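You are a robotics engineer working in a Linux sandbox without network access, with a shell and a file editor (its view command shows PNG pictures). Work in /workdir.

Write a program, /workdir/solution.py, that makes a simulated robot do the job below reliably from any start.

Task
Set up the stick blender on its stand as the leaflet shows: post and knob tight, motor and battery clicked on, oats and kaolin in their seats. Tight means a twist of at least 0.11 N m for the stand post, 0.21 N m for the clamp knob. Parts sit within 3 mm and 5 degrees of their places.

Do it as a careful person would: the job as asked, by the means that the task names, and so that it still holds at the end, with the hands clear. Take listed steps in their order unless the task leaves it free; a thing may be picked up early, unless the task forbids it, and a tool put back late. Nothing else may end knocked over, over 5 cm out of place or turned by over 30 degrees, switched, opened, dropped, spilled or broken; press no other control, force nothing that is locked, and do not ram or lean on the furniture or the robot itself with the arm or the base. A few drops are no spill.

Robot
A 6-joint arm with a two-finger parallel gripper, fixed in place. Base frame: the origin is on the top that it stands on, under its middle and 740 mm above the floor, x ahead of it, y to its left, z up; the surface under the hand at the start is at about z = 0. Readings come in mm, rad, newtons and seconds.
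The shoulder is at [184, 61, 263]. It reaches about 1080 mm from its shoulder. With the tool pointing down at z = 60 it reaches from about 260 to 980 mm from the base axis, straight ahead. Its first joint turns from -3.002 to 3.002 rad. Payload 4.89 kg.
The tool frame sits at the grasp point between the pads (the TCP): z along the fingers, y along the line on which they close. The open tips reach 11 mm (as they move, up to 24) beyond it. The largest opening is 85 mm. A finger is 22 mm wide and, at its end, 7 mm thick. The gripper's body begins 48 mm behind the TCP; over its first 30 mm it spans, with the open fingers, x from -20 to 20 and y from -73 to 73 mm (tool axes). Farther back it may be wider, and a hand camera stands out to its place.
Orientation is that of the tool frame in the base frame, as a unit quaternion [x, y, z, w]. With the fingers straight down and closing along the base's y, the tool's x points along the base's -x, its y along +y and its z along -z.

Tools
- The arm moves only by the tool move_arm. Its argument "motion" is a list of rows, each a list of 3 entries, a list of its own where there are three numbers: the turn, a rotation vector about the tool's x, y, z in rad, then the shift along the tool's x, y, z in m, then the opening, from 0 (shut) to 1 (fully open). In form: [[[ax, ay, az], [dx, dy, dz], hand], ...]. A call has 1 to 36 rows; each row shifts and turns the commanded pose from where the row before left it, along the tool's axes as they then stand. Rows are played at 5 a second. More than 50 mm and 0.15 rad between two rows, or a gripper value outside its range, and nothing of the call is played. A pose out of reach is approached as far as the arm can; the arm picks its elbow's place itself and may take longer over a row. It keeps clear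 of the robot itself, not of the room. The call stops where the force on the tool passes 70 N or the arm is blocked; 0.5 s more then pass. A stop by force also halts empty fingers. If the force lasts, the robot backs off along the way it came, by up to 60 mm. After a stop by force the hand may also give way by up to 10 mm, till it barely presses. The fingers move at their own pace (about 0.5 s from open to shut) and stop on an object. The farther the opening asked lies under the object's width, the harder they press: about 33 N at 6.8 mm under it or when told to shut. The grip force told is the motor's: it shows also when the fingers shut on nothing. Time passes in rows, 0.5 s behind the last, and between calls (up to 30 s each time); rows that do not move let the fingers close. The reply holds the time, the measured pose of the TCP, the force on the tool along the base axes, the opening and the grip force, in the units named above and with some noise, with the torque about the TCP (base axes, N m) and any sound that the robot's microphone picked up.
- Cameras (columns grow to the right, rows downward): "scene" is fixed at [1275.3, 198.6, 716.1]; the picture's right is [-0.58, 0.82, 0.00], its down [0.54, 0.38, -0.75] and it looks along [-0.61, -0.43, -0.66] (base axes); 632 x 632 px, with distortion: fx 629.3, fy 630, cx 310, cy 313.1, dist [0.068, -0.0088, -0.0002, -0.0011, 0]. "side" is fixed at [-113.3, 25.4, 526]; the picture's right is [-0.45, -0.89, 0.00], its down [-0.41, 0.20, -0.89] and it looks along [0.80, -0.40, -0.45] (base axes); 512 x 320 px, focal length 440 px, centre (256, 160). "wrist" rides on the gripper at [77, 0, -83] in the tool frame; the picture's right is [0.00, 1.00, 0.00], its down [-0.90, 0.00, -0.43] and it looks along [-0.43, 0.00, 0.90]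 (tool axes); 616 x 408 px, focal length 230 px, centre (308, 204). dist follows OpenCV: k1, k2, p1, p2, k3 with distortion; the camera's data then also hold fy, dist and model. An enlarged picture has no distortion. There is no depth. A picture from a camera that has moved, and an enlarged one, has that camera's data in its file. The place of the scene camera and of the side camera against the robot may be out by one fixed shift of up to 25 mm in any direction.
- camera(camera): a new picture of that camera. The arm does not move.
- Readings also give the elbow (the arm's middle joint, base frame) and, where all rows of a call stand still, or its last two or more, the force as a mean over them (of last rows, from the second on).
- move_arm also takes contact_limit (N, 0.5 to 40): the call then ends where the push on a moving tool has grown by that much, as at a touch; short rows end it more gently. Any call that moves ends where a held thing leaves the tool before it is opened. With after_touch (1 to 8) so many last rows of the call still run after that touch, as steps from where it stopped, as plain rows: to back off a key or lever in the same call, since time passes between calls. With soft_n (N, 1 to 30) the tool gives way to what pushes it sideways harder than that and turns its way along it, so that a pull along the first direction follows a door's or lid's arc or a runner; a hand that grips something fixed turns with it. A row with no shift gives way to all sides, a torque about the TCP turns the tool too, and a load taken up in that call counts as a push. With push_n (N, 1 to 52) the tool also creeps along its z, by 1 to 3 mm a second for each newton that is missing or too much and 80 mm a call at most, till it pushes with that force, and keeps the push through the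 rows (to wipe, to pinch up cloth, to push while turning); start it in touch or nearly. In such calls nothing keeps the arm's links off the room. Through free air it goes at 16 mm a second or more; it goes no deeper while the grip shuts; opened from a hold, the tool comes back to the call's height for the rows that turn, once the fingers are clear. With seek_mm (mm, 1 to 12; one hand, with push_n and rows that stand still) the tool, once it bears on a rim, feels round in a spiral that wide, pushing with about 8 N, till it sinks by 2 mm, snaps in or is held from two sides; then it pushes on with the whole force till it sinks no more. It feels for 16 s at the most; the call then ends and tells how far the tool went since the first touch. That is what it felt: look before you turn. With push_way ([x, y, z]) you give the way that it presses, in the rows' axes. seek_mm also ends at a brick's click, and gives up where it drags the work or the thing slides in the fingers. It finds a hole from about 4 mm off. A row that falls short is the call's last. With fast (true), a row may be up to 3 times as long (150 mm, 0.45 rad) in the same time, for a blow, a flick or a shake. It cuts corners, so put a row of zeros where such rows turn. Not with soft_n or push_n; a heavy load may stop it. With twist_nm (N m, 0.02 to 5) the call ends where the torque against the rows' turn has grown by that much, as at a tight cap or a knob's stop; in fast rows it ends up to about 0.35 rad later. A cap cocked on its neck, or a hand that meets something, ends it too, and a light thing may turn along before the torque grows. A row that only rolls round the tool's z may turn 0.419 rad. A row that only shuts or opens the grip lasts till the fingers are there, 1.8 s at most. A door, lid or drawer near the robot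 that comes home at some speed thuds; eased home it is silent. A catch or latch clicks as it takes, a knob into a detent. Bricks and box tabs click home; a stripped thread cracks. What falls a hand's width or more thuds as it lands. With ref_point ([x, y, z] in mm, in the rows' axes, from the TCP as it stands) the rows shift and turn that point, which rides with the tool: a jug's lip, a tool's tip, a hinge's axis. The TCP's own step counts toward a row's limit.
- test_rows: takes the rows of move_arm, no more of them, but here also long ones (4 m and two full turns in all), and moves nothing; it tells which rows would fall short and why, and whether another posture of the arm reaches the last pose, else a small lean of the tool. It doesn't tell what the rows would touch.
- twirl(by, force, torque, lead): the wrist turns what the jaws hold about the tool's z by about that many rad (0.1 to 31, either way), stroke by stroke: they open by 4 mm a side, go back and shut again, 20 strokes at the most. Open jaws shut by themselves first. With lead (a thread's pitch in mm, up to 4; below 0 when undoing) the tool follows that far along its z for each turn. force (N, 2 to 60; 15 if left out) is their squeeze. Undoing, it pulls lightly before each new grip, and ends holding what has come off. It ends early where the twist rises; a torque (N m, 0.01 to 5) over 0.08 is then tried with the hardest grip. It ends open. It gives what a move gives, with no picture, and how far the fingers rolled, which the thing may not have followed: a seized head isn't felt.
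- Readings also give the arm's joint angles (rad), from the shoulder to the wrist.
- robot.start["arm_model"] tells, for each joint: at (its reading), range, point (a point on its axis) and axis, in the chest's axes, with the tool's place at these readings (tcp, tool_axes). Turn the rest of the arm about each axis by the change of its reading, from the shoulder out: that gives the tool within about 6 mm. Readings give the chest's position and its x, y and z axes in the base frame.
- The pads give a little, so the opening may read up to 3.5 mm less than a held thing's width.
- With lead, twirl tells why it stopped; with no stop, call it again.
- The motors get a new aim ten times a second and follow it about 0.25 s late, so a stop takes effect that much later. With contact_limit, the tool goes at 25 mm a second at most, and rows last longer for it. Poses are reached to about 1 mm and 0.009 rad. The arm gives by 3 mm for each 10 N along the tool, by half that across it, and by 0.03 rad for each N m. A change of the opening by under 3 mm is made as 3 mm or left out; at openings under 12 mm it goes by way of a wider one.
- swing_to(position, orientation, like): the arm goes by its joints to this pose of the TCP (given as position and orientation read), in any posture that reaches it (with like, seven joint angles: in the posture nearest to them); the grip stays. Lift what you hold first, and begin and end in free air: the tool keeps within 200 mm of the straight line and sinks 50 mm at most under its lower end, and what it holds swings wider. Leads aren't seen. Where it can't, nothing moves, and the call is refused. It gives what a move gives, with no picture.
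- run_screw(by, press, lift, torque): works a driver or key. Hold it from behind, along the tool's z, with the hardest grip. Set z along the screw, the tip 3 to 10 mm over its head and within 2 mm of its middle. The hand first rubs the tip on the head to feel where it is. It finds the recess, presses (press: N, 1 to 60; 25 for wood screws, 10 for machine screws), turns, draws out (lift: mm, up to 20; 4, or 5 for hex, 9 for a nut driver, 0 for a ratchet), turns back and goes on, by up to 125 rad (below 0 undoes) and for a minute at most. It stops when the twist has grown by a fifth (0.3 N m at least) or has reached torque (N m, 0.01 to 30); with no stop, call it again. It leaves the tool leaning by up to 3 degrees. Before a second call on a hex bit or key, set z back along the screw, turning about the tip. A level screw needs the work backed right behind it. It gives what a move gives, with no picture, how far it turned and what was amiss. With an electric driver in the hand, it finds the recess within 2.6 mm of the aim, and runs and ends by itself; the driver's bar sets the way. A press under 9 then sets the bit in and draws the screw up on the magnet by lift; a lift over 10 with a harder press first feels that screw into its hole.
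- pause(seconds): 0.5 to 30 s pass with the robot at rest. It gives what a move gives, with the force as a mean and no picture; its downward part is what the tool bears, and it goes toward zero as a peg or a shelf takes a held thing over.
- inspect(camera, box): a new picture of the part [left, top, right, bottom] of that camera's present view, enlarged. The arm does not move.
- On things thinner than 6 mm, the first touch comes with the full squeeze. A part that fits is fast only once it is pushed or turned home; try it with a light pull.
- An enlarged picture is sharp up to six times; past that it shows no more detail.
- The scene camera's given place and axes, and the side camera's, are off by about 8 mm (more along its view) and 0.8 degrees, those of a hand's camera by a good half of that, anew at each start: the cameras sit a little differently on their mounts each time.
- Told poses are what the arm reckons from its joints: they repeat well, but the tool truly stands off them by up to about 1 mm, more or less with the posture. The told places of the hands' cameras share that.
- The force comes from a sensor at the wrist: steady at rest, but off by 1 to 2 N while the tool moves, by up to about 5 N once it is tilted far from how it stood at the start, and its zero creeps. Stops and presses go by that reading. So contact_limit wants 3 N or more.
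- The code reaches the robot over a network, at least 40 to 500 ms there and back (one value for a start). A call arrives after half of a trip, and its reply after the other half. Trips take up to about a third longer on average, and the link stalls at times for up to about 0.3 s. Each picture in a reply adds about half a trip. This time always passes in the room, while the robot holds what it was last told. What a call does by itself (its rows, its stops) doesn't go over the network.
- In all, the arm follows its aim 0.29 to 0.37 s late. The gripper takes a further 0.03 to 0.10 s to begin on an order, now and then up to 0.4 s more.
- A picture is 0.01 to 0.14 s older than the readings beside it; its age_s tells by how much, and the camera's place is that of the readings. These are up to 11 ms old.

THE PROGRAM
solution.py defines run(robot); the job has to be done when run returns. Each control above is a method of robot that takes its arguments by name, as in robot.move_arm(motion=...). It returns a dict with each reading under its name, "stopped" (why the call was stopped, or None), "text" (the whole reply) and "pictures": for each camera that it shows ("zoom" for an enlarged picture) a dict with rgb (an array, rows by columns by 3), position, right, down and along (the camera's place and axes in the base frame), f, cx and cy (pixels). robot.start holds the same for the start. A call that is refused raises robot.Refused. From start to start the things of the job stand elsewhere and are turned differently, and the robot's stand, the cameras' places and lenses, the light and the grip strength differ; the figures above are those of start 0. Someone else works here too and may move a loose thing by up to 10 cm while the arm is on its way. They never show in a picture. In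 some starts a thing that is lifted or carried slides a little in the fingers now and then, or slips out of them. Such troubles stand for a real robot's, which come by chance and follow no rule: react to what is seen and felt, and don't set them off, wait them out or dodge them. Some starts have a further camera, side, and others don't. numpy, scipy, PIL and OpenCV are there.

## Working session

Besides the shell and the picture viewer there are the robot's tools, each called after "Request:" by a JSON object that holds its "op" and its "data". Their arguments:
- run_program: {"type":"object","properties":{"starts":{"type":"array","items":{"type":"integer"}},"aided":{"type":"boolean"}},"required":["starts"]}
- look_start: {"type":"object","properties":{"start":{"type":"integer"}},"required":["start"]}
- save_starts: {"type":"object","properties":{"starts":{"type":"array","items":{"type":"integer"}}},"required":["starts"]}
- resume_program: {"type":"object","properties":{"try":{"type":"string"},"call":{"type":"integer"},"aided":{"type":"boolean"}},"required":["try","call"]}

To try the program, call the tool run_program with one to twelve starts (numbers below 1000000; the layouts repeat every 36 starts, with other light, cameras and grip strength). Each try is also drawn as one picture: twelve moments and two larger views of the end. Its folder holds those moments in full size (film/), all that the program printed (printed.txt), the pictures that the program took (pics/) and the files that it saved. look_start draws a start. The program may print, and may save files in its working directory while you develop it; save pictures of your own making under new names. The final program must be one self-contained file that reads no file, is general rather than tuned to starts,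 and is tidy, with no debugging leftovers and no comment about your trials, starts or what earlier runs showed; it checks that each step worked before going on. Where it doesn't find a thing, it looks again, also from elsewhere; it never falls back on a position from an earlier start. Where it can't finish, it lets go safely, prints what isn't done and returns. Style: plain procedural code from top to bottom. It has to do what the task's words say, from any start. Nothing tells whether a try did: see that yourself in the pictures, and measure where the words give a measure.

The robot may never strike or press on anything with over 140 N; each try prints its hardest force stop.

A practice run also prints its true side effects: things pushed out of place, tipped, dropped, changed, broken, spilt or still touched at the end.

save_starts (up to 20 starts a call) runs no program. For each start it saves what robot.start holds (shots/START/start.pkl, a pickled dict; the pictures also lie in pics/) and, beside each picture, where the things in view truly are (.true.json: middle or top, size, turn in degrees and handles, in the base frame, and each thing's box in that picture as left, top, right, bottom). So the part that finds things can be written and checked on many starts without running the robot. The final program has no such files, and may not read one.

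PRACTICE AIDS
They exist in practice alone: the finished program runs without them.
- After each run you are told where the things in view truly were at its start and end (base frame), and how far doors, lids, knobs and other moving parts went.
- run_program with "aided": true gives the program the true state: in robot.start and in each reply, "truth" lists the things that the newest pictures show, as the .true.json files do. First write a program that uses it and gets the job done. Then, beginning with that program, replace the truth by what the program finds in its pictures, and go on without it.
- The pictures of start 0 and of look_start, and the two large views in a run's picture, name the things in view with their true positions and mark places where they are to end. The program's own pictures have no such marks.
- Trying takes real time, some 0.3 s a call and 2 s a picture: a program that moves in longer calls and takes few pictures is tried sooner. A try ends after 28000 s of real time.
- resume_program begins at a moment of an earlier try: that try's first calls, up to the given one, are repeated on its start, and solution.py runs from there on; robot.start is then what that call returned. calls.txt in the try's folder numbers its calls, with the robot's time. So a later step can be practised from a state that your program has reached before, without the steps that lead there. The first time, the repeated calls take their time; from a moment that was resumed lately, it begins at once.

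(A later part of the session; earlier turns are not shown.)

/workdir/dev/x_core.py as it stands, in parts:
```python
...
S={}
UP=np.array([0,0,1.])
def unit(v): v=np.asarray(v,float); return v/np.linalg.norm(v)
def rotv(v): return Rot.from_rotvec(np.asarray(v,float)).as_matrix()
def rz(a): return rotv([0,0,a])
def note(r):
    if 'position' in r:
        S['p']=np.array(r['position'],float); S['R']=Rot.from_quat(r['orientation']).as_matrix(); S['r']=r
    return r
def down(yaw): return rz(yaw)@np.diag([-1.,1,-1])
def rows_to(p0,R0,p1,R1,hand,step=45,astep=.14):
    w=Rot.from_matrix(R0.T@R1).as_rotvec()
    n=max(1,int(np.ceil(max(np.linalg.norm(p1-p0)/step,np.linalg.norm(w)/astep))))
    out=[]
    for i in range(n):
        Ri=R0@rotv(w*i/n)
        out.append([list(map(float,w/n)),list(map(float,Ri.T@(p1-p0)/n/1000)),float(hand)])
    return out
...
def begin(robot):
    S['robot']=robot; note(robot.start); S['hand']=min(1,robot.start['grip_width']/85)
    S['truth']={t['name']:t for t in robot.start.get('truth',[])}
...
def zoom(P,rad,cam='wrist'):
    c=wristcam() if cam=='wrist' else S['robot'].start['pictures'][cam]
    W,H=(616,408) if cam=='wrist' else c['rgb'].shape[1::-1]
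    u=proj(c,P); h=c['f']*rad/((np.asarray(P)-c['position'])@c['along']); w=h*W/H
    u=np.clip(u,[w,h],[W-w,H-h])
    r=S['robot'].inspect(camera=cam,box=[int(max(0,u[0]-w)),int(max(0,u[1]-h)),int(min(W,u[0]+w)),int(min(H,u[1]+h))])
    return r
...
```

View /tmp/a.png

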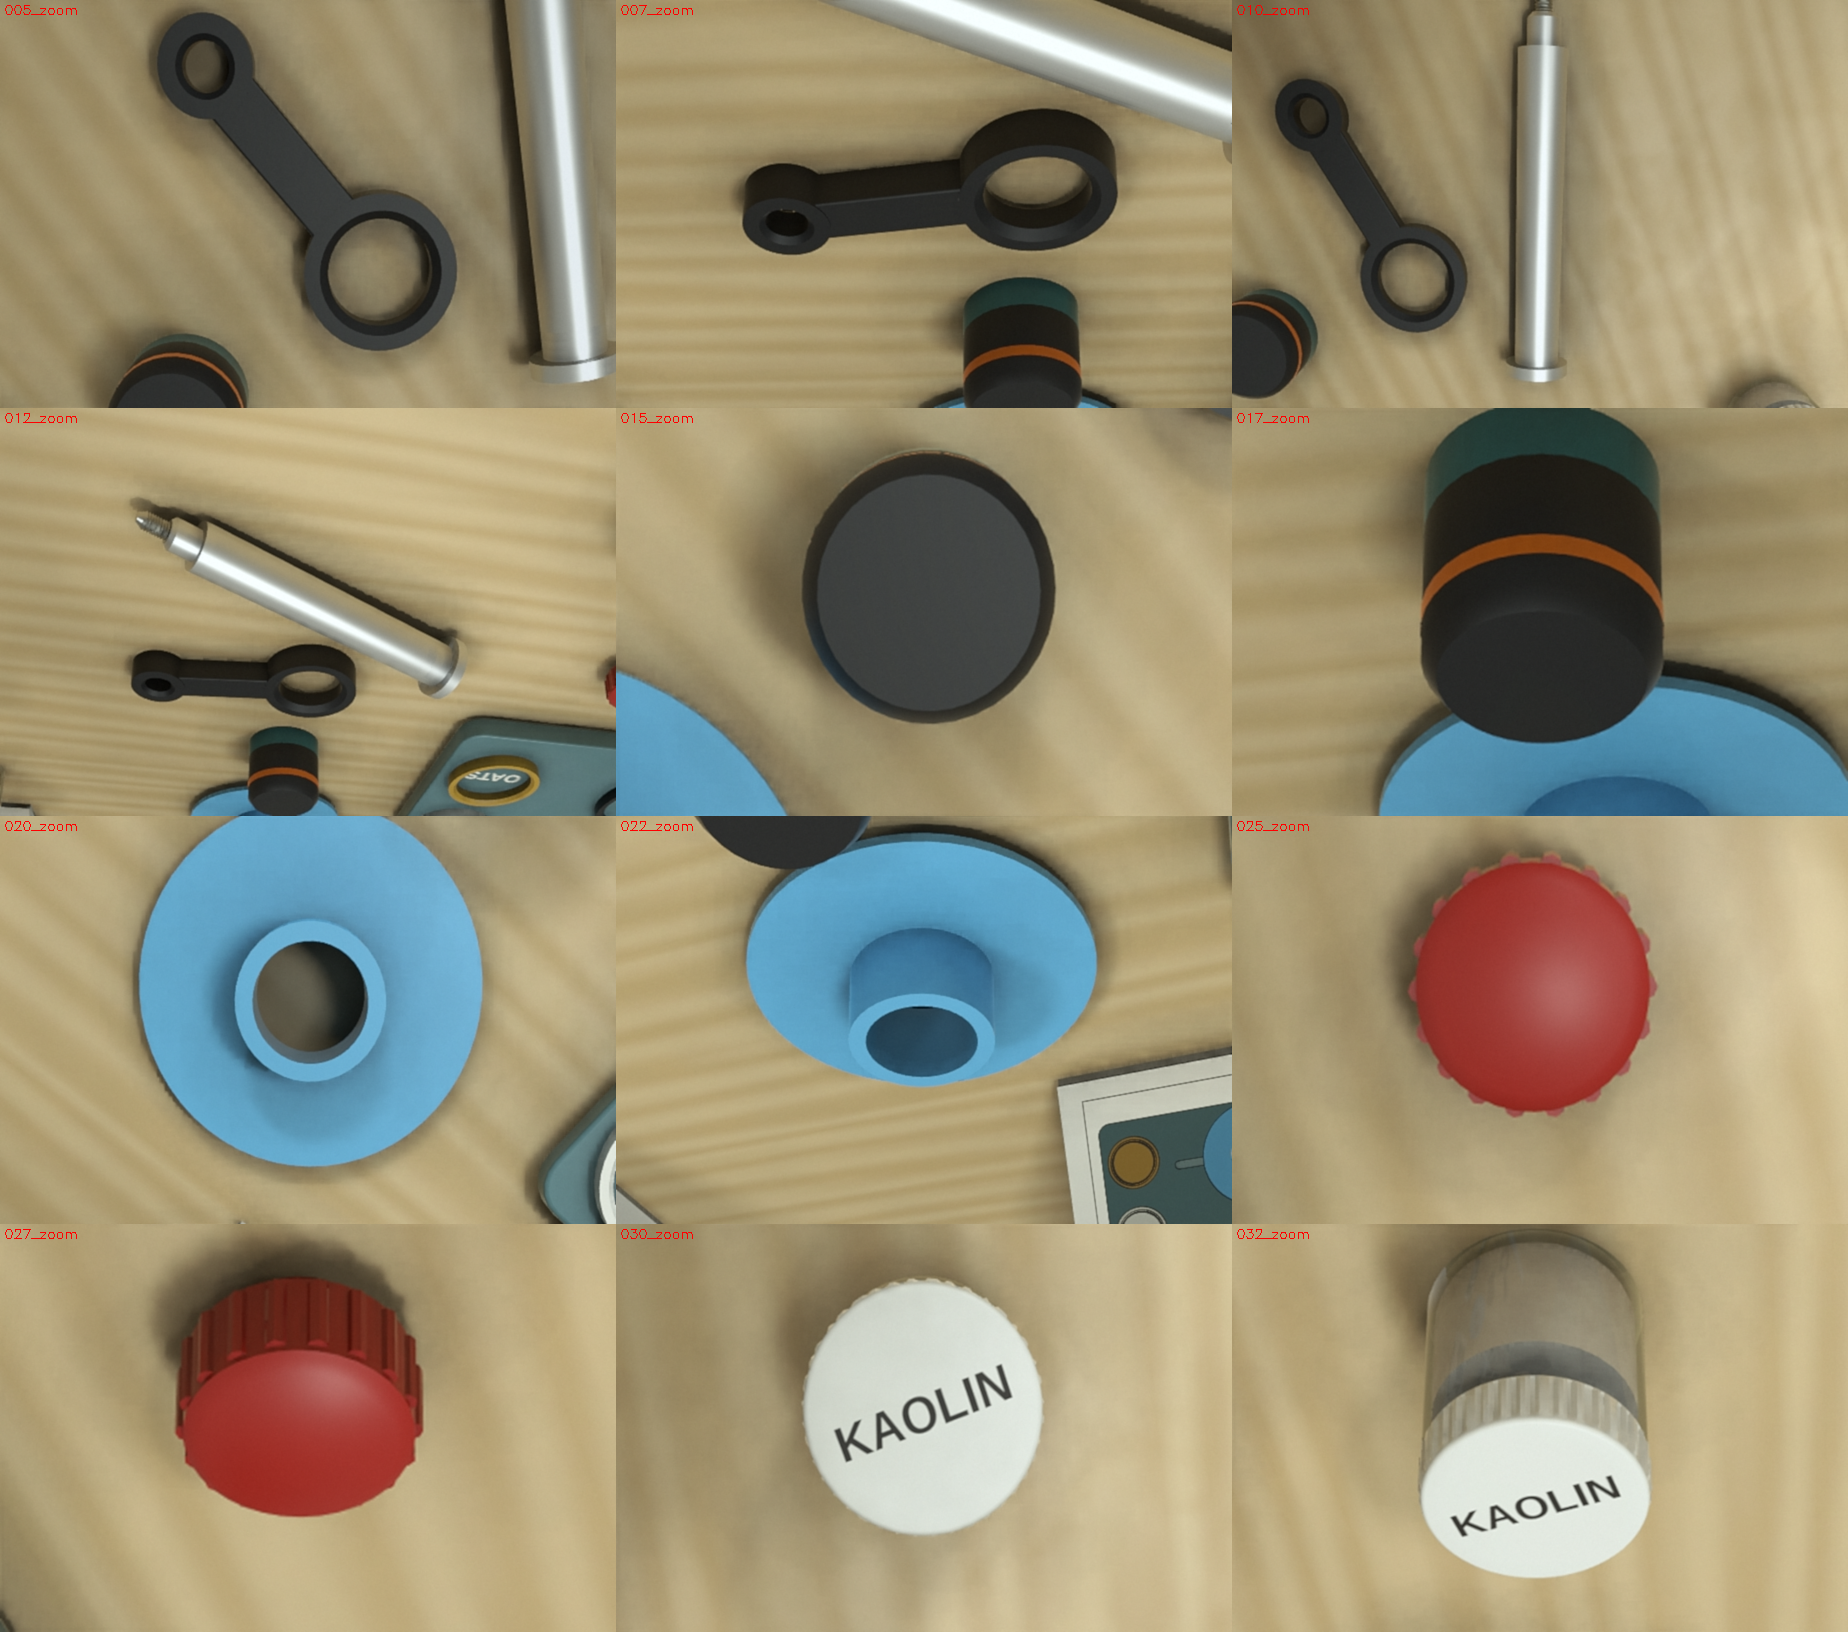

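View /tmp/b.png

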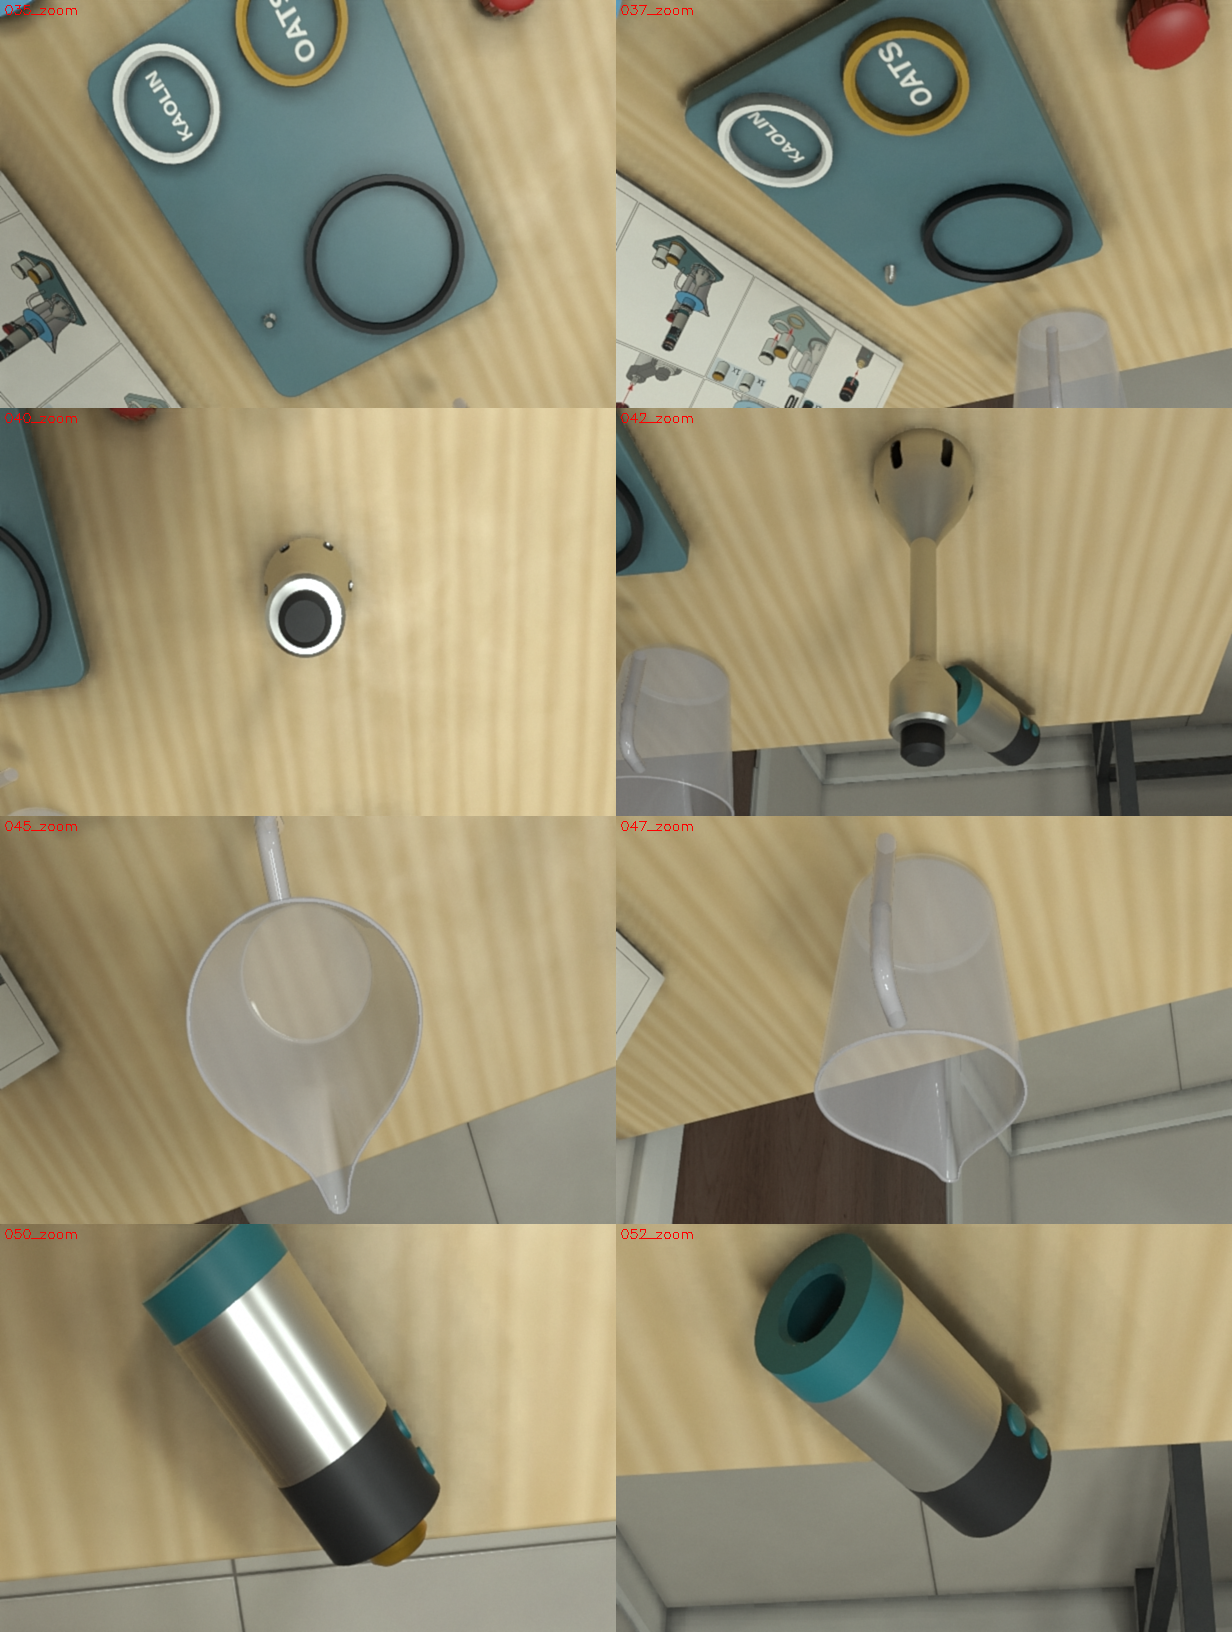

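```bash
cd /workdir; cat > /tmp/k.py <<'EOF'
import pickle, numpy as np, re
from scipy.spatial.transform import Rotation as Rot
from scipy.optimize import least_squares
np.set_printoptions(precision=3, suppress=True, linewidth=160)
D=[]
for s in range(24):
    d=pickle.load(open(f'shots/{s}/start.pkl','rb'))
    D.append((np.array(d['joint angles']),np.array(d['position']),np.array(d['orientation'])))
    m=d['arm_model']; 
    if s%4==3: print(m['point'][0],d['chest position'],d['chest axes'],m['range'][0])
for l in open('runs/005_start2/printed.txt'):
    if 'of its own' in l:
        a=re.findall(r'\[([^\]]*)\]',l)
        f=lambda s:np.array([float(x) for x in s.replace(',',' ').split()])
        D.append((f(a[1]),f(a[2]),f(a[3])))
def fk(q,P):
    x0,z0,L1,L2,d4,d5,d6=P
    q1,q2,_,q3,q4,q5,q6=q
    u=np.array([np.cos(q1),np.sin(q1),0]);w=np.array([-np.sin(q1),np.cos(q1),0]);k=np.array([0,0,1.])
    e=np.array([x0,0,z0])+L1*(u*np.sin(q2)+k*np.cos(q2)); a=q2+q3
    w1=e+L2*(u*np.sin(a)+k*np.cos(a)); t=q4-a
    n=u*np.cos(t)+k*np.sin(t); m=u*np.sin(t)-k*np.cos(t)
    z=m*np.sin(q5)-w*np.cos(q5)
    y0=np.cross(z,-n)
    x=-n*np.cos(q6)+y0*np.sin(q6)
    return w1+d4*w+d5*n+d6*z,np.c_[x,np.cross(z,x),z]
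r=least_squares(lambda P:np.concatenate([fk(q,P)[0]-p for q,p,o in D]),[60,263,425,392,134,100,242])
print(r.x,np.abs(r.fun).max(),r.fun.std())
print(max(np.linalg.norm(Rot.from_matrix(fk(q,r.x)[1].T@Rot.from_quat(o).as_matrix()).as_rotvec()) for q,p,o in D))
EOF
python3 /tmp/k.py
```

```text
[60.0, 0.0, 0.0] [-0.0, 0.1, 263.1] [[1.0, 0.0, 0.0], [0.0, 1.0, 0.0], [0.0, 0.0, 1.0]] [-2.96706, 2.96706]
[60.0, 0.0, 0.0] [0.0, 0.0, 262.9] [[1.0, 0.0, 0.0], [0.0, 1.0, 0.0], [0.0, 0.0, 1.0]] [-2.96706, 2.96706]
[60.0, 0.0, 0.0] [0.2, -0.0, 263.0] [[1.0, 0.0, 0.0], [0.0, 1.0, 0.0], [0.0, 0.0, 1.0]] [-2.96706, 2.96706]
[60.0, 0.0, 0.0] [0.1, -0.0, 263.0] [[1.0, 0.0, 0.0], [0.0, 1.0, 0.0], [0.0, 0.0, 1.0]] [-2.96706, 2.96706]
[60.0, 0.0, 0.0] [-0.2, -0.1, 263.1] [[1.0, 0.0, 0.0], [0.0, 1.0, 0.0], [0.0, 0.0, 1.0]] [-2.96706, 2.96706]
[60.0, 0.0, 0.0] [-0.3, 0.1, 263.1] [[1.0, 0.0, 0.0], [0.0, 1.0, 0.0], [0.0, 0.0, 1.0]] [-2.96706, 2.96706]
[108.877  38.564 381.983 327.018 105.511 142.576 -12.648] 165.47955941095188 45.51038541831163
1.6025232637728648
```

```bash
cd /workdir; for a in "+w*np.cos(q5)" "-w*np.cos(q5)"; do for b in "+y0" "-y0"; do for c in "q4-a" "a-q4"; do sed -e "s/z=m\*np.sin(q5)-w\*np.cos(q5)/z=m*np.sin(q5)$a/" -e "s/+y0\*np/$b*np/" -e "s/t=q4-a/t=$c/" -e 's/if s%4==3/if 0/' /tmp/k.py > /tmp/k2.py; echo $a $b $c; python3 /tmp/k2.py; done; done; done
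```

```text
+w*np.cos(q5) +y0 q4-a
[ 60.016 263.071 424.999 392.135 133.951  99.83  242.117] 0.8540369105684249 0.34392602075650847
0.003807549656286067
+w*np.cos(q5) +y0 a-q4
[116.109 190.848 393.998 518.458 102.729 -44.964  79.342] 197.75525891549984 49.59631393596743
1.5574520567960155
+w*np.cos(q5) -y0 q4-a
[ 60.016 263.071 424.999 392.135 133.951  99.83  242.117] 0.8540369105684249 0.34392602075650847
2.989759627279676
+w*np.cos(q5) -y0 a-q4
[116.109 190.848 393.998 518.458 102.729 -44.964  79.342] 197.75525891549984 49.59631393596743
3.0674175628761766
-w*np.cos(q5) +y0 q4-a
[108.877  38.564 381.983 327.018 105.511 142.576 -12.648] 165.47955941095188 45.51038541831163
1.6025232637728648
-w*np.cos(q5) +y0 a-q4
[ 107.213  -36.01   408.484  504.811  108.23   -43.399 -143.877] 169.29522052424915 43.794389552370234
1.6162576079336544
-w*np.cos(q5) -y0 q4-a
[108.877  38.564 381.983 327.018 105.511 142.576 -12.648] 165.47955941095188 45.51038541831163
3.0360562889235614
-w*np.cos(q5) -y0 a-q4
[ 107.213  -36.01   408.484  504.811  108.23   -43.399 -143.877] 169.29522052424915 43.794389552370234
3.0362160958824953
```

```bash
cd /workdir; cat > /tmp/k.py <<'EOF'
import pickle, numpy as np
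from scipy.spatial.transform import Rotation as Rot
np.set_printoptions(precision=3, suppress=True, linewidth=160)
for s in range(0,24,2):
    d=pickle.load(open(f'shots/{s}/start.pkl','rb')); c=d['pictures']['wrist']
    R=Rot.from_quat(d['orientation']).as_matrix(); sc=d['pictures']['scene']
    print(s,R.T@(c['position']-d['position']),R.T@c['along'],R.T@c['right'],c['f'],c['cx'],c['cy'],c['rgb'].shape,'|',sc['f'],sc['rgb'].shape,sc.get('dist'),sc.get('model'))
EOF
python3 /tmp/k.py
cd dev; cat > x_kin.py <<'EOF'
AXIS=np.array([60.,0,263]); L1,L2,D4,D5,D6=425.,392.2,134.,99.8,242.1
def frames(q):
    q1,q2,q3,q4,q5,q6=q
    u=np.array([np.cos(q1),np.sin(q1),0]);w=np.array([-np.sin(q1),np.cos(q1),0])
    e=AXIS+L1*(u*np.sin(q2)+UP*np.cos(q2)); a=q2+q3
    w1=e+L2*(u*np.sin(a)+UP*np.cos(a)); t=q4-a
    n=u*np.cos(t)+UP*np.sin(t); m=u*np.sin(t)-UP*np.cos(t)
    z=m*np.sin(q5)+w*np.cos(q5)
    x=-n*np.cos(q6)+np.cross(n,z)*np.sin(q6)
    return w1+D4*w+D5*n+D6*z,np.c_[x,np.cross(z,x),z]
def ik(p,R):
    z=R[:,2]; c=p-D6*z-AXIS; rho=np.hypot(c[0],c[1])
    if rho<D4+20: return None
    q1=np.arctan2(c[1],c[0])-np.arcsin(D4/rho)
    u=np.array([np.cos(q1),np.sin(q1),0]);w=np.array([-np.sin(q1),np.cos(q1),0])
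    n=unit(np.cross(z,w)); w1=c-D5*n
    r,h=w1@u,w1[2]
    k=(r*r+h*h-L1*L1-L2*L2)/(2*L1*L2)
    if abs(k)>1: return None
    q3=np.arccos(k); q2=np.arctan2(r,h)-np.arctan2(L2*np.sin(q3),L1+L2*k)
    return np.array([q1,q2,q3,np.arctan2(n[2],n@u)+q2+q3,np.arccos(z@w),np.arctan2(R[:,0]@np.cross(n,z),-R[:,0]@n)])
def play(path,**kw):
    """dead reckoning from S['cp'],S['cR']"""
    rows=[]; p0,R0=S['cp'],S['cR']
    for p,R in path:
        rows+=rows_to(p0,R0,p,R,S['hand']); p0,R0=p,R
    for i in range(0,len(rows),36):
        r=note(S['robot'].move_arm(motion=rows[i:i+36],**kw))
    S['cp'],S['cR']=p0,R0
    return r
def jmove(p,R):
    q0=ik(S['cp'],S['cR']); q1=ik(p,R)
    for n in range(1,200):
        path=[frames(q0+(q1-q0)*i/n) for i in range(n+1)]
        if all(np.linalg.norm(a[0]-b[0])<45 and Rot.from_matrix(a[1].T@b[1]).magnitude()<.14 for a,b in zip(path,path[1:])): break
    return play(path[1:])
def err(tag):
    print(tag,S['p']-S['cp'],Rot.from_matrix(S['R']@S['cR'].T).as_rotvec()*1000,S['r']['force'],S['r']['torque'])
EOF
cat > e2.py <<'EOF'
def run(robot):
    begin(robot); T=S['truth']; S['cp'],S['cR']=S['p'],S['R']
    B=np.array(T['blender stand base']['centre']); b=np.arctan2(B[1],B[0]-60)
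    play([(np.r_[S['p'][:2],400],S['R'])]); err('up')
    out=[]
    for db,rad,tilt in [(.35,500,0),(-.1,500,0),(-.55,500,0),(-.1,850,.25),(.25,850,.25)]:
        a=b+db
        jmove(np.array([60+rad*np.cos(a),rad*np.sin(a),400]),rz(a)@rotv([0,-tilt,0])@down(0)); err('moved')
        r=note(robot.camera(camera='wrist')); out.append(r); err('pic')
        r=note(robot.inspect(camera='wrist',box=[108,0,508,265])); out.append(r); err('pic2')
    for yaw,z in [(1.6,330),(0,300),(-1.6,330),(-2.6,300)]:
        R=down(b+yaw); jmove(np.r_[B[:2],z]-R[:,0]*(77-.3*(z+70))*0.5,R); err('moved')
        note(robot.pause(seconds=.5)); err('paused')
        r=zoom(B,150); out.append(r)
    pickle.dump(out,open('survey.pkl','wb'))
EOF
cat x_core.py x_kin.py e2.py > ../solution.py
```

```text
0 [ 76.997   1.354 -82.2  ] [-0.431 -0.002  0.902] [-0.001  1.     0.001] 230.1 308.0 204.0 (408, 616, 3) | 629.3 (632, 632, 3) [ 0.068 -0.009 -0.    -0.001  0.   ] radial
2 [ 77.899  -0.356 -82.2  ] [-0.43  -0.     0.903] [-0.001  1.     0.   ] 230.1 308.0 204.0 (408, 616, 3) | 842.6 (632, 632, 3) [ 0.068 -0.009 -0.    -0.001  0.   ] radial
4 [ 76.004  -0.961 -82.498] [-0.432 -0.002  0.902] [-0.002  1.     0.002] 230.1 308.0 204.0 (408, 616, 3) | 679.5 (632, 632, 3) [ 0.068 -0.009 -0.    -0.001  0.   ] radial
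6 [ 77.298   1.055 -82.4  ] [-0.429 -0.     0.903] [-0.001  1.    -0.   ] 230.1 308.0 204.0 (408, 616, 3) | 610.1 (632, 632, 3) [ 0.068 -0.009 -0.    -0.001  0.   ] radial
8 [ 77.9     0.056 -82.2  ] [-0.43   0.     0.903] [-0.002  1.    -0.001] 230.1 308.0 204.0 (408, 616, 3) | 593.9 (632, 632, 3) [ 0.068 -0.009 -0.    -0.001  0.   ] radial
10 [ 75.8     0.065 -82.4  ] [-0.431 -0.001  0.902] [0.    1.    0.001] 230.1 308.0 204.0 (408, 616, 3) | 633.7 (632, 632, 3) [ 0.068 -0.009 -0.    -0.001  0.   ] radial
12 [ 75.9  -0.7 -82.2] [-0.429 -0.     0.903] [-0.  1.  0.] 230.1 308.0 204.0 (408, 616, 3) | 852.9 (632, 632, 3) [ 0.068 -0.009 -0.    -0.001  0.   ] radial
14 [ 77.598   1.155 -82.2  ] [-0.43  -0.001  0.903] [-0.001  1.     0.001] 230.1 308.0 204.0 (408, 616, 3) | 852.8 (632, 632, 3) [ 0.068 -0.009 -0.    -0.001  0.   ] radial
16 [ 77.9    -0.164 -82.2  ] [-0.431  0.001  0.902] [ 0.001  1.    -0.001] 230.1 308.0 204.0 (408, 616, 3) | 839.5 (632, 632, 3) [ 0.068 -0.009 -0.    -0.001  0.   ] radial
18 [ 76.6  -1.  -82.5] [-0.428 -0.     0.903] [-0.002  1.    -0.001] 230.1 308.0 204.0 (408, 616, 3) | 822.5 (632, 632, 3) [ 0.068 -0.009 -0.    -0.001  0.   ] radial
20 [ 77.736   0.5   -82.256] [-0.43  -0.     0.903] [0. 1. 0.] 230.1 308.0 204.0 (408, 616, 3) | 546.7 (632, 632, 3) [ 0.068 -0.009 -0.    -0.001  0.   ] radial
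22 [ 75.7  -0.8 -82.2] [-0.43   0.001  0.903] [ 0.001  1.    -0.   ] 230.1 308.0 204.0 (408, 616, 3) | 582.4 (632, 632, 3) [ 0.068 -0.009 -0.    -0.001  0.   ] radial
```

Request:
{"op": "run_program", "data": {"starts": [0,7,15,20], "aided": true}}

```text
start 0: the program ran to its end; ended at 41 s after 28 calls; force stops 0; side effects: none; picture: runs/006_start0/film.png
truly, at the start (base frame, mm): blender stand base middle [708.0, -347.0, 15.0], turned -176.0 degrees; blending jug middle [942.0, -369.0, 60.0], turned 103.0 degrees; stand blender shaft middle [866.0, -158.0, 90.0], turned 146.0 degrees; splash lid middle [479.0, -415.0, 17.0], turned 180.0 degrees; holder arm middle [630.0, -75.0, 7.0], turned -70.0 degrees; oats dose jar middle [374.0, -543.0, 28.0], turned 74.0 degrees; kaolin dose jar middle [314.0, -317.0, 28.0], turned 174.0 degrees; stand post middle [481.0, -297.0, 16.0], turned 18.0 degrees; clamp knob middle [742.0, -171.0, 11.0], turned -163.0 degrees; blender motor middle [1025.0, -155.0, 23.0], turned 136.0 degrees; battery pack middle [390.0, -265.0, 22.0], turned -178.0 degrees; letter n block middle [255.0, -248.0, 12.0], turned -90.0 degrees; letter l block middle [200.0, -248.0, 12.0], turned 0.0 degrees; letter a block middle [255.0, -183.0, 12.0], turned 180.0 degrees; lock wedge middle [145.0, -293.0, 11.0], turned 180.0 degrees; letter t block middle [200.0, -183.0, 12.0], turned 180.0 degrees
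truly, at the end (base frame, mm): blender stand base middle [708.0, -347.0, 15.0], turned -176.0 degrees; blending jug middle [942.0, -369.0, 60.0], turned 103.0 degrees; stand blender shaft middle [866.0, -158.0, 90.0], turned 146.0 degrees; splash lid middle [479.0, -415.0, 17.0], turned 180.0 degrees; holder arm middle [630.0, -75.0, 7.0], turned -70.0 degrees; oats dose jar middle [374.0, -543.0, 28.0], turned 74.0 degrees; kaolin dose jar middle [314.0, -317.0, 28.0], turned 174.0 degrees; stand post middle [481.0, -297.0, 16.0], turned 18.0 degrees; clamp knob middle [742.0, -171.0, 11.0], turned -163.0 degrees; blender motor middle [1025.0, -155.0, 23.0], turned 136.0 degrees; battery pack middle [390.0, -265.0, 22.0], turned -178.0 degrees; blender stand leaflet middle [663.0, -598.0, 133.0], turned 180.0 degrees
up [-0.2  0.2 -0.2] [-2. -0.  0.] [0.2, -0.1, -0.5] [0.02, 0.03, 0.0]
moved [ 0.51  0.68 -0.2 ] [-1.85  2.14 -0.55] [0.1, -0.7, 0.5] [0.1, 0.0, 0.0]
pic [ 0.51  0.68 -0.2 ] [-1.85  2.14 -0.55] [0.1, -0.7, 0.5] [0.1, 0.0, 0.0]
pic2 [ 0.51  0.68 -0.2 ] [-1.85  2.14 -0.55] [0.1, -0.7, 0.5] [0.1, 0.0, 0.0]
moved [-0.01 -0.14 -0.1 ] [ 0.58  1.91 -3.15] [0.2, 0.5, 0.1] [-0.07, 0.04, 0.0]
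pic [-0.01 -0.14 -0.1 ] [ 0.58  1.91 -3.15] [0.2, 0.5, 0.1] [-0.07, 0.04, 0.0]
pic2 [-0.01 -0.14 -0.1 ] [ 0.58  1.91 -3.15] [0.2, 0.5, 0.1] [-0.07, 0.04, 0.0]
moved [ 0.3   0.22 -0.5 ] [ 1.    1.74 -3.85] [0.4, 0.4, 0.0] [-0.04, 0.06, 0.0]
pic [ 0.3   0.22 -0.5 ] [ 1.    1.74 -3.85] [0.4, 0.4, 0.0] [-0.04, 0.06, 0.0]
pic2 [ 0.3   0.22 -0.5 ] [ 1.    1.74 -3.85] [0.4, 0.4, 0.0] [-0.04, 0.06, 0.0]
moved [ 0.88  0.06 -0.  ] [-0.52  0.41 -6.04] [1.0, 0.1, 0.4] [0.0, 0.15, -0.02]
pic [ 0.88  0.06 -0.  ] [-0.52  0.41 -6.04] [1.0, 0.1, 0.4] [0.0, 0.15, -0.02]
pic2 [ 0.88  0.06 -0.  ] [-0.52  0.41 -6.04] [1.0, 0.1, 0.4] [0.0, 0.15, -0.02]
moved [0.69 0.1  0.  ] [-3.85  2.01  0.65] [0.3, 0.1, 0.3] [0.04, 0.05, 0.02]
pic [0.69 0.1  0.  ] [-3.85  2.01  0.65] [0.3, 0.1, 0.3] [0.04, 0.05, 0.02]
pic2 [0.69 0.1  0.  ] [-3.85  2.01  0.65] [0.3, 0.1, 0.3] [0.04, 0.05, 0.02]
moved [ 0.79 -0.06  0.9 ] [-0.65 -2.75  1.63] [0.2, 0.5, 0.1] [-0.05, 0.04, 0.0]
paused [ 0.79 -0.06  0.8 ] [-1.05  1.7   1.63] [0.3, 0.3, 0.2] [-0.03, 0.04, -0.01]
moved [ 0.69 -0.23  0.7 ] [-1.45  2.43 -3.66] [0.4, -0.4, 0.2] [0.06, 0.05, 0.01]
paused [ 0.59 -0.23  0.5 ] [-1.45  2.43 -1.23] [0.3, -0.3, 0.2] [0.06, 0.04, 0.01]
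moved [ 0.3  -0.85  0.6 ] [-0.27  4.47 -4.46] [0.2, -0.4, -0.2] [0.06, 0.04, -0.01]
paused [ 0.2  -0.95  0.7 ] [-0.27  4.46 -2.73] [0.0, -0.2, -0.1] [0.02, 0.01, -0.01]
moved [ 0.82 -0.45  0.4 ] [-0.1   4.   -1.96] [0.1, 0.1, 0.1] [-0.01, 0.03, 0.01]
paused [ 0.82 -0.45  0.5 ] [-0.1   4.    0.03] [0.0, 0.1, 0.3] [-0.02, 0.01, 0.01]

start 7: the program ran to its end; ended at 35 s after 28 calls; force stops 0; side effects: none; picture: runs/006_start7/film.png
truly, at the start (base frame, mm): blender stand base middle [811.0, -332.0, 15.0], turned -177.0 degrees; blending jug middle [1064.0, -353.0, 60.0], turned -33.0 degrees; stand blender shaft middle [954.0, -144.0, 90.0], turned 179.0 degrees; splash lid middle [580.0, -413.0, 17.0], turned 180.0 degrees; holder arm middle [608.0, -267.0, 7.0], turned 179.0 degrees; oats dose jar middle [458.0, -491.0, 28.0], turned -107.0 degrees; kaolin dose jar middle [485.0, -224.0, 28.0], turned 17.0 degrees; stand post middle [701.0, -129.0, 13.0], turned 26.0 degrees; clamp knob middle [649.0, -637.0, 11.0], turned 79.0 degrees; blender motor middle [767.0, -156.0, 23.0], turned 34.0 degrees; battery pack middle [497.0, -141.0, 22.0], turned -57.0 degrees; letter a block middle [355.0, -183.0, 12.0], turned 180.0 degrees; letter t block middle [300.0, -183.0, 12.0], turned 180.0 degrees; letter n block middle [355.0, -248.0, 12.0], turned -90.0 degrees; letter l block middle [300.0, -248.0, 12.0], turned 0.0 degrees
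truly, at the end (base frame, mm): blender stand base middle [811.0, -332.0, 15.0], turned -177.0 degrees; blending jug middle [1064.0, -353.0, 60.0], turned -33.0 degrees; stand blender shaft middle [954.0, -144.0, 90.0], turned 179.0 degrees; splash lid middle [580.0, -413.0, 17.0], turned 180.0 degrees; holder arm middle [608.0, -267.0, 7.0], turned 179.0 degrees; oats dose jar middle [458.0, -491.0, 28.0], turned -107.0 degrees; kaolin dose jar middle [485.0, -224.0, 28.0], turned 17.0 degrees; stand post middle [701.0, -129.0, 13.0], turned 26.0 degrees; clamp knob middle [649.0, -637.0, 11.0], turned 79.0 degrees; blender motor middle [767.0, -156.0, 23.0], turned 34.0 degrees; battery pack middle [497.0, -141.0, 22.0], turned -57.0 degrees; blender stand leaflet middle [902.0, -571.0, 133.0], turned 178.0 degrees; light switch rocker middle [1000.0, -686.0, 453.0], turned to 7.0 degrees (shut -7.0, open 7.0)
truly, parts that move: light switch rocker turns from -7 (shut) to 7 (open) degrees: 7 at the start, 7 to 7 on the way, 7 at the end
up [ 0.  -0.2 -0.3] [ 0. -2.  0.] [-0.6, 0.2, -0.3] [-0.04, -0.07, 0.0]
moved [ 0.5 -0.4  0.2] [ 2.07  1.93 -1.8 ] [-0.2, 0.2, 0.9] [-0.03, -0.01, 0.02]
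pic [ 0.5 -0.4  0.2] [ 2.07  1.93 -1.8 ] [-0.2, 0.2, 0.9] [-0.03, -0.01, 0.02]
pic2 [ 0.5 -0.4  0.2] [ 2.07  1.93 -1.8 ] [-0.2, 0.2, 0.9] [-0.03, -0.01, 0.02]
moved [-0.84 -0.29 -0.1 ] [ 1.93 -0.51  0.58] [0.3, 0.8, 0.1] [-0.11, 0.04, 0.0]
pic [-0.84 -0.29 -0.1 ] [ 1.93 -0.51  0.58] [0.3, 0.8, 0.1] [-0.11, 0.04, 0.0]
pic2 [-0.84 -0.29 -0.1 ] [ 1.93 -0.51  0.58] [0.3, 0.8, 0.1] [-0.11, 0.04, 0.0]
moved [ 0.    0.68 -0.5 ] [-0.09 -4.47  3.16] [0.1, 0.5, 0.5] [-0.07, 0.05, 0.02]
pic [ 0.    0.68 -0.5 ] [-0.09 -4.47  3.16] [0.1, 0.5, 0.5] [-0.07, 0.05, 0.02]
pic2 [ 0.    0.68 -0.5 ] [-0.09 -4.47  3.16] [0.1, 0.5, 0.5] [-0.07, 0.05, 0.02]
moved [ 1.07  0.78 -0.5 ] [-1.82  1.51 -1.88] [-1.2, 0.5, -0.3] [-0.08, -0.18, 0.02]
pic [ 1.07  0.78 -0.5 ] [-1.82  1.51 -1.88] [-1.2, 0.5, -0.3] [-0.08, -0.18, 0.02]
pic2 [ 1.07  0.78 -0.5 ] [-1.82  1.51 -1.88] [-1.2, 0.5, -0.3] [-0.08, -0.18, 0.02]
moved [ 0.42 -0.04 -0.4 ] [-2.98 -1.2  -3.56] [-0.7, 0.4, -0.3] [-0.06, -0.13, 0.02]
pic [ 0.42 -0.04 -0.4 ] [-2.98 -1.2  -3.56] [-0.7, 0.4, -0.3] [-0.06, -0.13, 0.02]
pic2 [ 0.42 -0.04 -0.4 ] [-2.98 -1.2  -3.56] [-0.7, 0.4, -0.3] [-0.06, -0.13, 0.02]
moved [ 0.82 -0.19  0.3 ] [ 1.66  1.12 -2.76] [0.5, 0.9, 0.0] [-0.14, 0.07, 0.0]
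paused [ 0.82 -0.09  0.1 ] [ 0.54  2.78 -4.42] [0.5, 1.2, 0.5] [-0.18, 0.07, 0.0]
moved [ 0.55  0.03 -0.2 ] [-0.    0.    1.46] [-0.1, 0.6, 1.5] [-0.1, -0.01, 0.02]
paused [ 0.65  0.03 -0.1 ] [-0.    0.    3.42] [-0.2, 0.6, 1.6] [-0.1, -0.03, 0.03]
moved [ 0.24 -0.4   0.5 ] [-2.76  0.62 -0.94] [-0.6, 0.5, 0.2] [-0.08, -0.1, 0.01]
paused [ 0.34 -0.5   0.5 ] [-2.76  0.62 -0.94] [-0.7, 0.8, 0.3] [-0.11, -0.09, 0.01]
moved [0.53 0.17 0.3 ] [1.75 4.12 0.74] [0.2, 0.7, 1.5] [-0.1, 0.04, 0.02]
paused [0.53 0.17 0.1 ] [1.75 4.12 2.73] [0.5, 0.8, 1.4] [-0.12, 0.08, 0.02]

start 15: the program ran to its end; ended at 32 s after 28 calls; force stops 0; side effects: none; picture: runs/006_start15/film.png
truly, at the start (base frame, mm): blender stand base middle [237.0, -635.0, 15.0], turned -134.0 degrees; blending jug middle [354.0, -850.0, 60.0], turned 137.0 degrees; stand blender shaft middle [490.0, -601.0, 90.0], turned 172.0 degrees; splash lid middle [38.0, -543.0, 17.0], turned 139.0 degrees; holder arm middle [144.0, -488.0, 7.0], turned -139.0 degrees; oats dose jar middle [-119.0, -641.0, 28.0], turned 46.0 degrees; kaolin dose jar middle [211.0, -326.0, 28.0], turned -106.0 degrees; stand post middle [249.0, -438.0, 13.0], turned -143.0 degrees; clamp knob middle [406.0, -472.0, 11.0], turned 53.0 degrees; blender motor middle [398.0, -679.0, 23.0], turned -164.0 degrees; battery pack middle [103.0, -308.0, 22.0], turned 79.0 degrees; letter n block middle [5.0, -285.0, 12.0], turned -135.0 degrees; letter l block middle [-34.0, -246.0, 12.0], turned -45.0 degrees; letter a block middle [51.0, -239.0, 12.0], turned 135.0 degrees; lock wedge middle [-105.0, -239.0, 11.0], turned 135.0 degrees; soap stamp leaflet middle [-305.0, -355.0, 133.0], turned 135.0 degrees
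truly, at the end (base frame, mm): blender stand base middle [237.0, -635.0, 15.0], turned -134.0 degrees; blending jug middle [354.0, -850.0, 60.0], turned 137.0 degrees; stand blender shaft middle [490.0, -601.0, 90.0], turned 172.0 degrees; splash lid middle [38.0, -543.0, 17.0], turned 139.0 degrees; holder arm middle [144.0, -488.0, 7.0], turned -139.0 degrees; oats dose jar middle [-119.0, -641.0, 28.0], turned 46.0 degrees; kaolin dose jar middle [211.0, -326.0, 28.0], turned -106.0 degrees; stand post middle [249.0, -438.0, 13.0], turned -143.0 degrees; clamp knob middle [406.0, -472.0, 11.0], turned 53.0 degrees; blender motor middle [398.0, -679.0, 23.0], turned -164.0 degrees; battery pack middle [103.0, -308.0, 22.0], turned 79.0 degrees; blender stand leaflet middle [82.0, -855.0, 133.0], turned 135.0 degrees
truly, parts that move: light switch rocker turns from -7 (shut) to 7 (open) degrees: 7 at the start, 7 to 7 on the way, 7 at the end
up [-0.1 -0.4  0.4] [0. 0. 0.] [0.1, 0.2, 0.3] [-0.04, 0.02, -0.01]
moved [-0.07 -0.1  -0.  ] [-3.56  1.83  1.98] [0.1, 0.3, -0.1] [-0.04, -0.01, 0.0]
pic [-0.07 -0.1  -0.  ] [-3.56  1.83  1.98] [0.1, 0.3, -0.1] [-0.04, -0.01, 0.0]
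pic2 [-0.07 -0.1  -0.  ] [-3.56  1.83  1.98] [0.1, 0.3, -0.1] [-0.04, -0.01, 0.0]
moved [-0.5  -0.26  0.2 ] [ 4.59 -3.86  2.31] [-0.1, -0.1, 0.0] [0.03, -0.03, 0.0]
pic [-0.5  -0.26  0.2 ] [ 4.59 -3.86  2.31] [-0.1, -0.1, 0.0] [0.03, -0.03, 0.0]
pic2 [-0.5  -0.26  0.2 ] [ 4.59 -3.86  2.31] [-0.1, -0.1, 0.0] [0.03, -0.03, 0.0]
moved [ 57.29 -13.02   0.1 ] [  5.22  -3.59 120.93] [0.5, 0.1, -0.1] [0.01, 0.05, 0.0]
pic [ 57.29 -13.02   0.1 ] [  5.22  -3.59 120.93] [0.5, 0.1, -0.1] [0.01, 0.05, 0.0]
pic2 [ 57.29 -13.02   0.1 ] [  5.22  -3.59 120.93] [0.5, 0.1, -0.1] [0.01, 0.05, 0.0]
moved [97.85 23.38  0.1 ] [  0.81  -0.62 118.5 ] [-0.4, 0.0, -0.3] [0.01, -0.09, 0.0]
pic [97.85 23.38  0.1 ] [  0.81  -0.62 118.5 ] [-0.4, 0.0, -0.3] [0.01, -0.09, 0.0]
pic2 [97.85 23.38  0.1 ] [  0.81  -0.62 118.5 ] [-0.4, 0.0, -0.3] [0.01, -0.09, 0.0]
moved [84.   55.57  1.3 ] [ -3.34   2.98 120.22] [0.2, 0.1, -0.7] [-0.02, -0.01, 0.0]
pic [84.   55.57  1.3 ] [ -3.34   2.98 120.22] [0.2, 0.1, -0.7] [-0.02, -0.01, 0.0]
pic2 [84.   55.57  1.3 ] [ -3.34   2.98 120.22] [0.2, 0.1, -0.7] [-0.02, -0.01, 0.0]
moved [75.63 22.68  0.4 ] [  0.3   -1.98 120.03] [0.3, 0.1, 0.9] [-0.02, 0.03, 0.0]
paused [75.53 22.68  0.4 ] [  0.6   -3.96 120.03] [0.5, -0.1, 0.9] [0.0, 0.05, 0.01]
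moved [72.86 24.42 -0.1 ] [ -2.42  -3.19 115.19] [-0.5, -0.1, 0.5] [0.02, -0.08, 0.02]
paused [72.86 24.42 -0.2 ] [ -1.21  -1.59 119.62] [-0.3, 0.1, 0.6] [-0.01, -0.07, 0.01]
moved [73.83 27.83  0.1 ] [ -0.48   3.97 121.18] [-0.1, 0.5, -0.1] [-0.09, -0.02, 0.0]
paused [73.63 27.83  0.1 ] [ -0.48   3.97 121.54] [0.1, 0.3, 0.2] [-0.06, 0.0, 0.0]
moved [75.35 26.98  0.  ] [  1.12  -2.6  114.49] [0.3, 0.6, 0.7] [-0.08, 0.04, 0.01]
paused [75.35 26.98  0.2 ] [  1.12  -2.6  118.29] [0.1, 0.3, 0.6] [-0.04, 0.0, 0.01]

start 20: the program ran to its end; ended at 35 s after 28 calls; force stops 0; side effects: none; picture: runs/006_start20/film.png
truly, at the start (base frame, mm): blender stand base middle [700.0, -233.0, 15.0], turned 122.0 degrees; blending jug middle [1019.0, -413.0, 60.0], turned -116.0 degrees; stand blender shaft middle [952.0, -222.0, 90.0], turned -176.0 degrees; splash lid middle [483.0, -421.0, 17.0], turned 179.0 degrees; holder arm middle [471.0, -283.0, 7.0], turned 80.0 degrees; oats dose jar middle [364.0, -428.0, 28.0], turned -125.0 degrees; kaolin dose jar middle [447.0, -144.0, 28.0], turned 11.0 degrees; stand post middle [596.0, -416.0, 88.0], turned 170.0 degrees; clamp knob middle [523.0, -138.0, 11.0], turned -21.0 degrees; blender motor middle [763.0, -454.0, 23.0], turned -28.0 degrees; battery pack middle [357.0, -238.0, 22.0], turned -93.0 degrees
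truly, at the end (base frame, mm): blender stand base middle [700.0, -233.0, 15.0], turned 122.0 degrees; blending jug middle [1019.0, -413.0, 60.0], turned -116.0 degrees; stand blender shaft middle [952.0, -222.0, 90.0], turned -176.0 degrees; splash lid middle [483.0, -421.0, 17.0], turned 179.0 degrees; holder arm middle [471.0, -283.0, 7.0], turned 80.0 degrees; oats dose jar middle [364.0, -428.0, 28.0], turned -125.0 degrees; kaolin dose jar middle [447.0, -144.0, 28.0], turned 11.0 degrees; stand post middle [596.0, -416.0, 88.0], turned 170.0 degrees; clamp knob middle [523.0, -138.0, 11.0], turned -21.0 degrees; blender motor middle [763.0, -454.0, 23.0], turned -28.0 degrees; battery pack middle [357.0, -238.0, 22.0], turned -93.0 degrees; blender stand leaflet middle [705.0, -592.0, 133.0], turned 180.0 degrees
up [-0.6  0.2  0.3] [0. 0. 0.] [0.0, -0.3, -0.6] [0.04, 0.0, -0.01]
moved [ 0.2   0.17 -0.3 ] [ 2.    0.   -0.85] [-0.1, 0.2, -0.2] [-0.04, -0.01, -0.01]
pic [ 0.2   0.17 -0.3 ] [ 2.    0.   -0.85] [-0.1, 0.2, -0.2] [-0.04, -0.01, -0.01]
pic2 [ 0.2   0.17 -0.3 ] [ 2.    0.   -0.85] [-0.1, 0.2, -0.2] [-0.04, -0.01, -0.01]
moved [ 0.29 -0.5  -0.1 ] [ 4.34  1.06 -2.5 ] [-0.3, 0.5, 0.1] [-0.07, -0.04, 0.0]
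pic [ 0.29 -0.5  -0.1 ] [ 4.34  1.06 -2.5 ] [-0.3, 0.5, 0.1] [-0.07, -0.04, 0.0]
pic2 [ 0.29 -0.5  -0.1 ] [ 4.34  1.06 -2.5 ] [-0.3, 0.5, 0.1] [-0.07, -0.04, 0.0]
moved [ 0.16  0.1  -0.5 ] [3.54 2.73 1.37] [0.5, 0.7, -0.3] [-0.1, 0.08, -0.01]
pic [ 0.16  0.1  -0.5 ] [3.54 2.73 1.37] [0.5, 0.7, -0.3] [-0.1, 0.08, -0.01]
pic2 [ 0.16  0.1  -0.5 ] [3.54 2.73 1.37] [0.5, 0.7, -0.3] [-0.1, 0.08, -0.01]
moved [ 1.6   1.17 -0.3 ] [-2.16  1.53 -0.55] [-0.1, -0.3, -0.2] [0.02, -0.04, 0.01]
pic [ 1.6   1.17 -0.3 ] [-2.16  1.53 -0.55] [-0.1, -0.3, -0.2] [0.02, -0.04, 0.01]
pic2 [ 1.6   1.17 -0.3 ] [-2.16  1.53 -0.55] [-0.1, -0.3, -0.2] [0.02, -0.04, 0.01]
moved [ 0.27  0.84 -0.4 ] [ 0.66 -2.96 -3.57] [-0.6, -0.6, 0.6] [0.08, -0.07, 0.02]
pic [ 0.27  0.84 -0.4 ] [ 0.66 -2.96 -3.57] [-0.6, -0.6, 0.6] [0.08, -0.07, 0.02]
pic2 [ 0.27  0.84 -0.4 ] [ 0.66 -2.96 -3.57] [-0.6, -0.6, 0.6] [0.08, -0.07, 0.02]
moved [ 0.56  0.41 -0.3 ] [ 2.34 -3.24  1.74] [0.3, -0.3, -0.3] [0.05, 0.03, -0.01]
paused [ 0.86  0.61 -0.3 ] [ 2.79 -0.45  0.57] [0.4, -0.4, 0.4] [0.06, 0.05, -0.01]
moved [ 0.77  0.48 -0.  ] [-2.66 -3.59  1.42] [-0.2, -0.7, -0.2] [0.09, -0.02, 0.01]
paused [ 0.97  0.28 -0.  ] [-2.66 -3.59  1.42] [-0.1, -0.3, -0.6] [0.04, -0.01, 0.0]
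moved [ 0.16  0.72 -0.8 ] [ 0.53  2.78 -1.47] [-0.4, -0.4, -0.5] [0.04, -0.06, -0.02]
paused [ 0.16  0.62 -0.5 ] [-0.    0.    1.31] [-0.8, -0.7, 0.0] [0.09, -0.13, -0.01]
moved [ 0.71  0.05 -0.3 ] [ 3.79  2.38 -2.07] [-0.7, 0.4, 0.4] [-0.06, -0.11, 0.01]
paused [ 0.71  0.15 -0.1 ] [ 3.79  2.38 -0.08] [-0.4, 0.5, 0.0] [-0.08, -0.07, 0.0]
```

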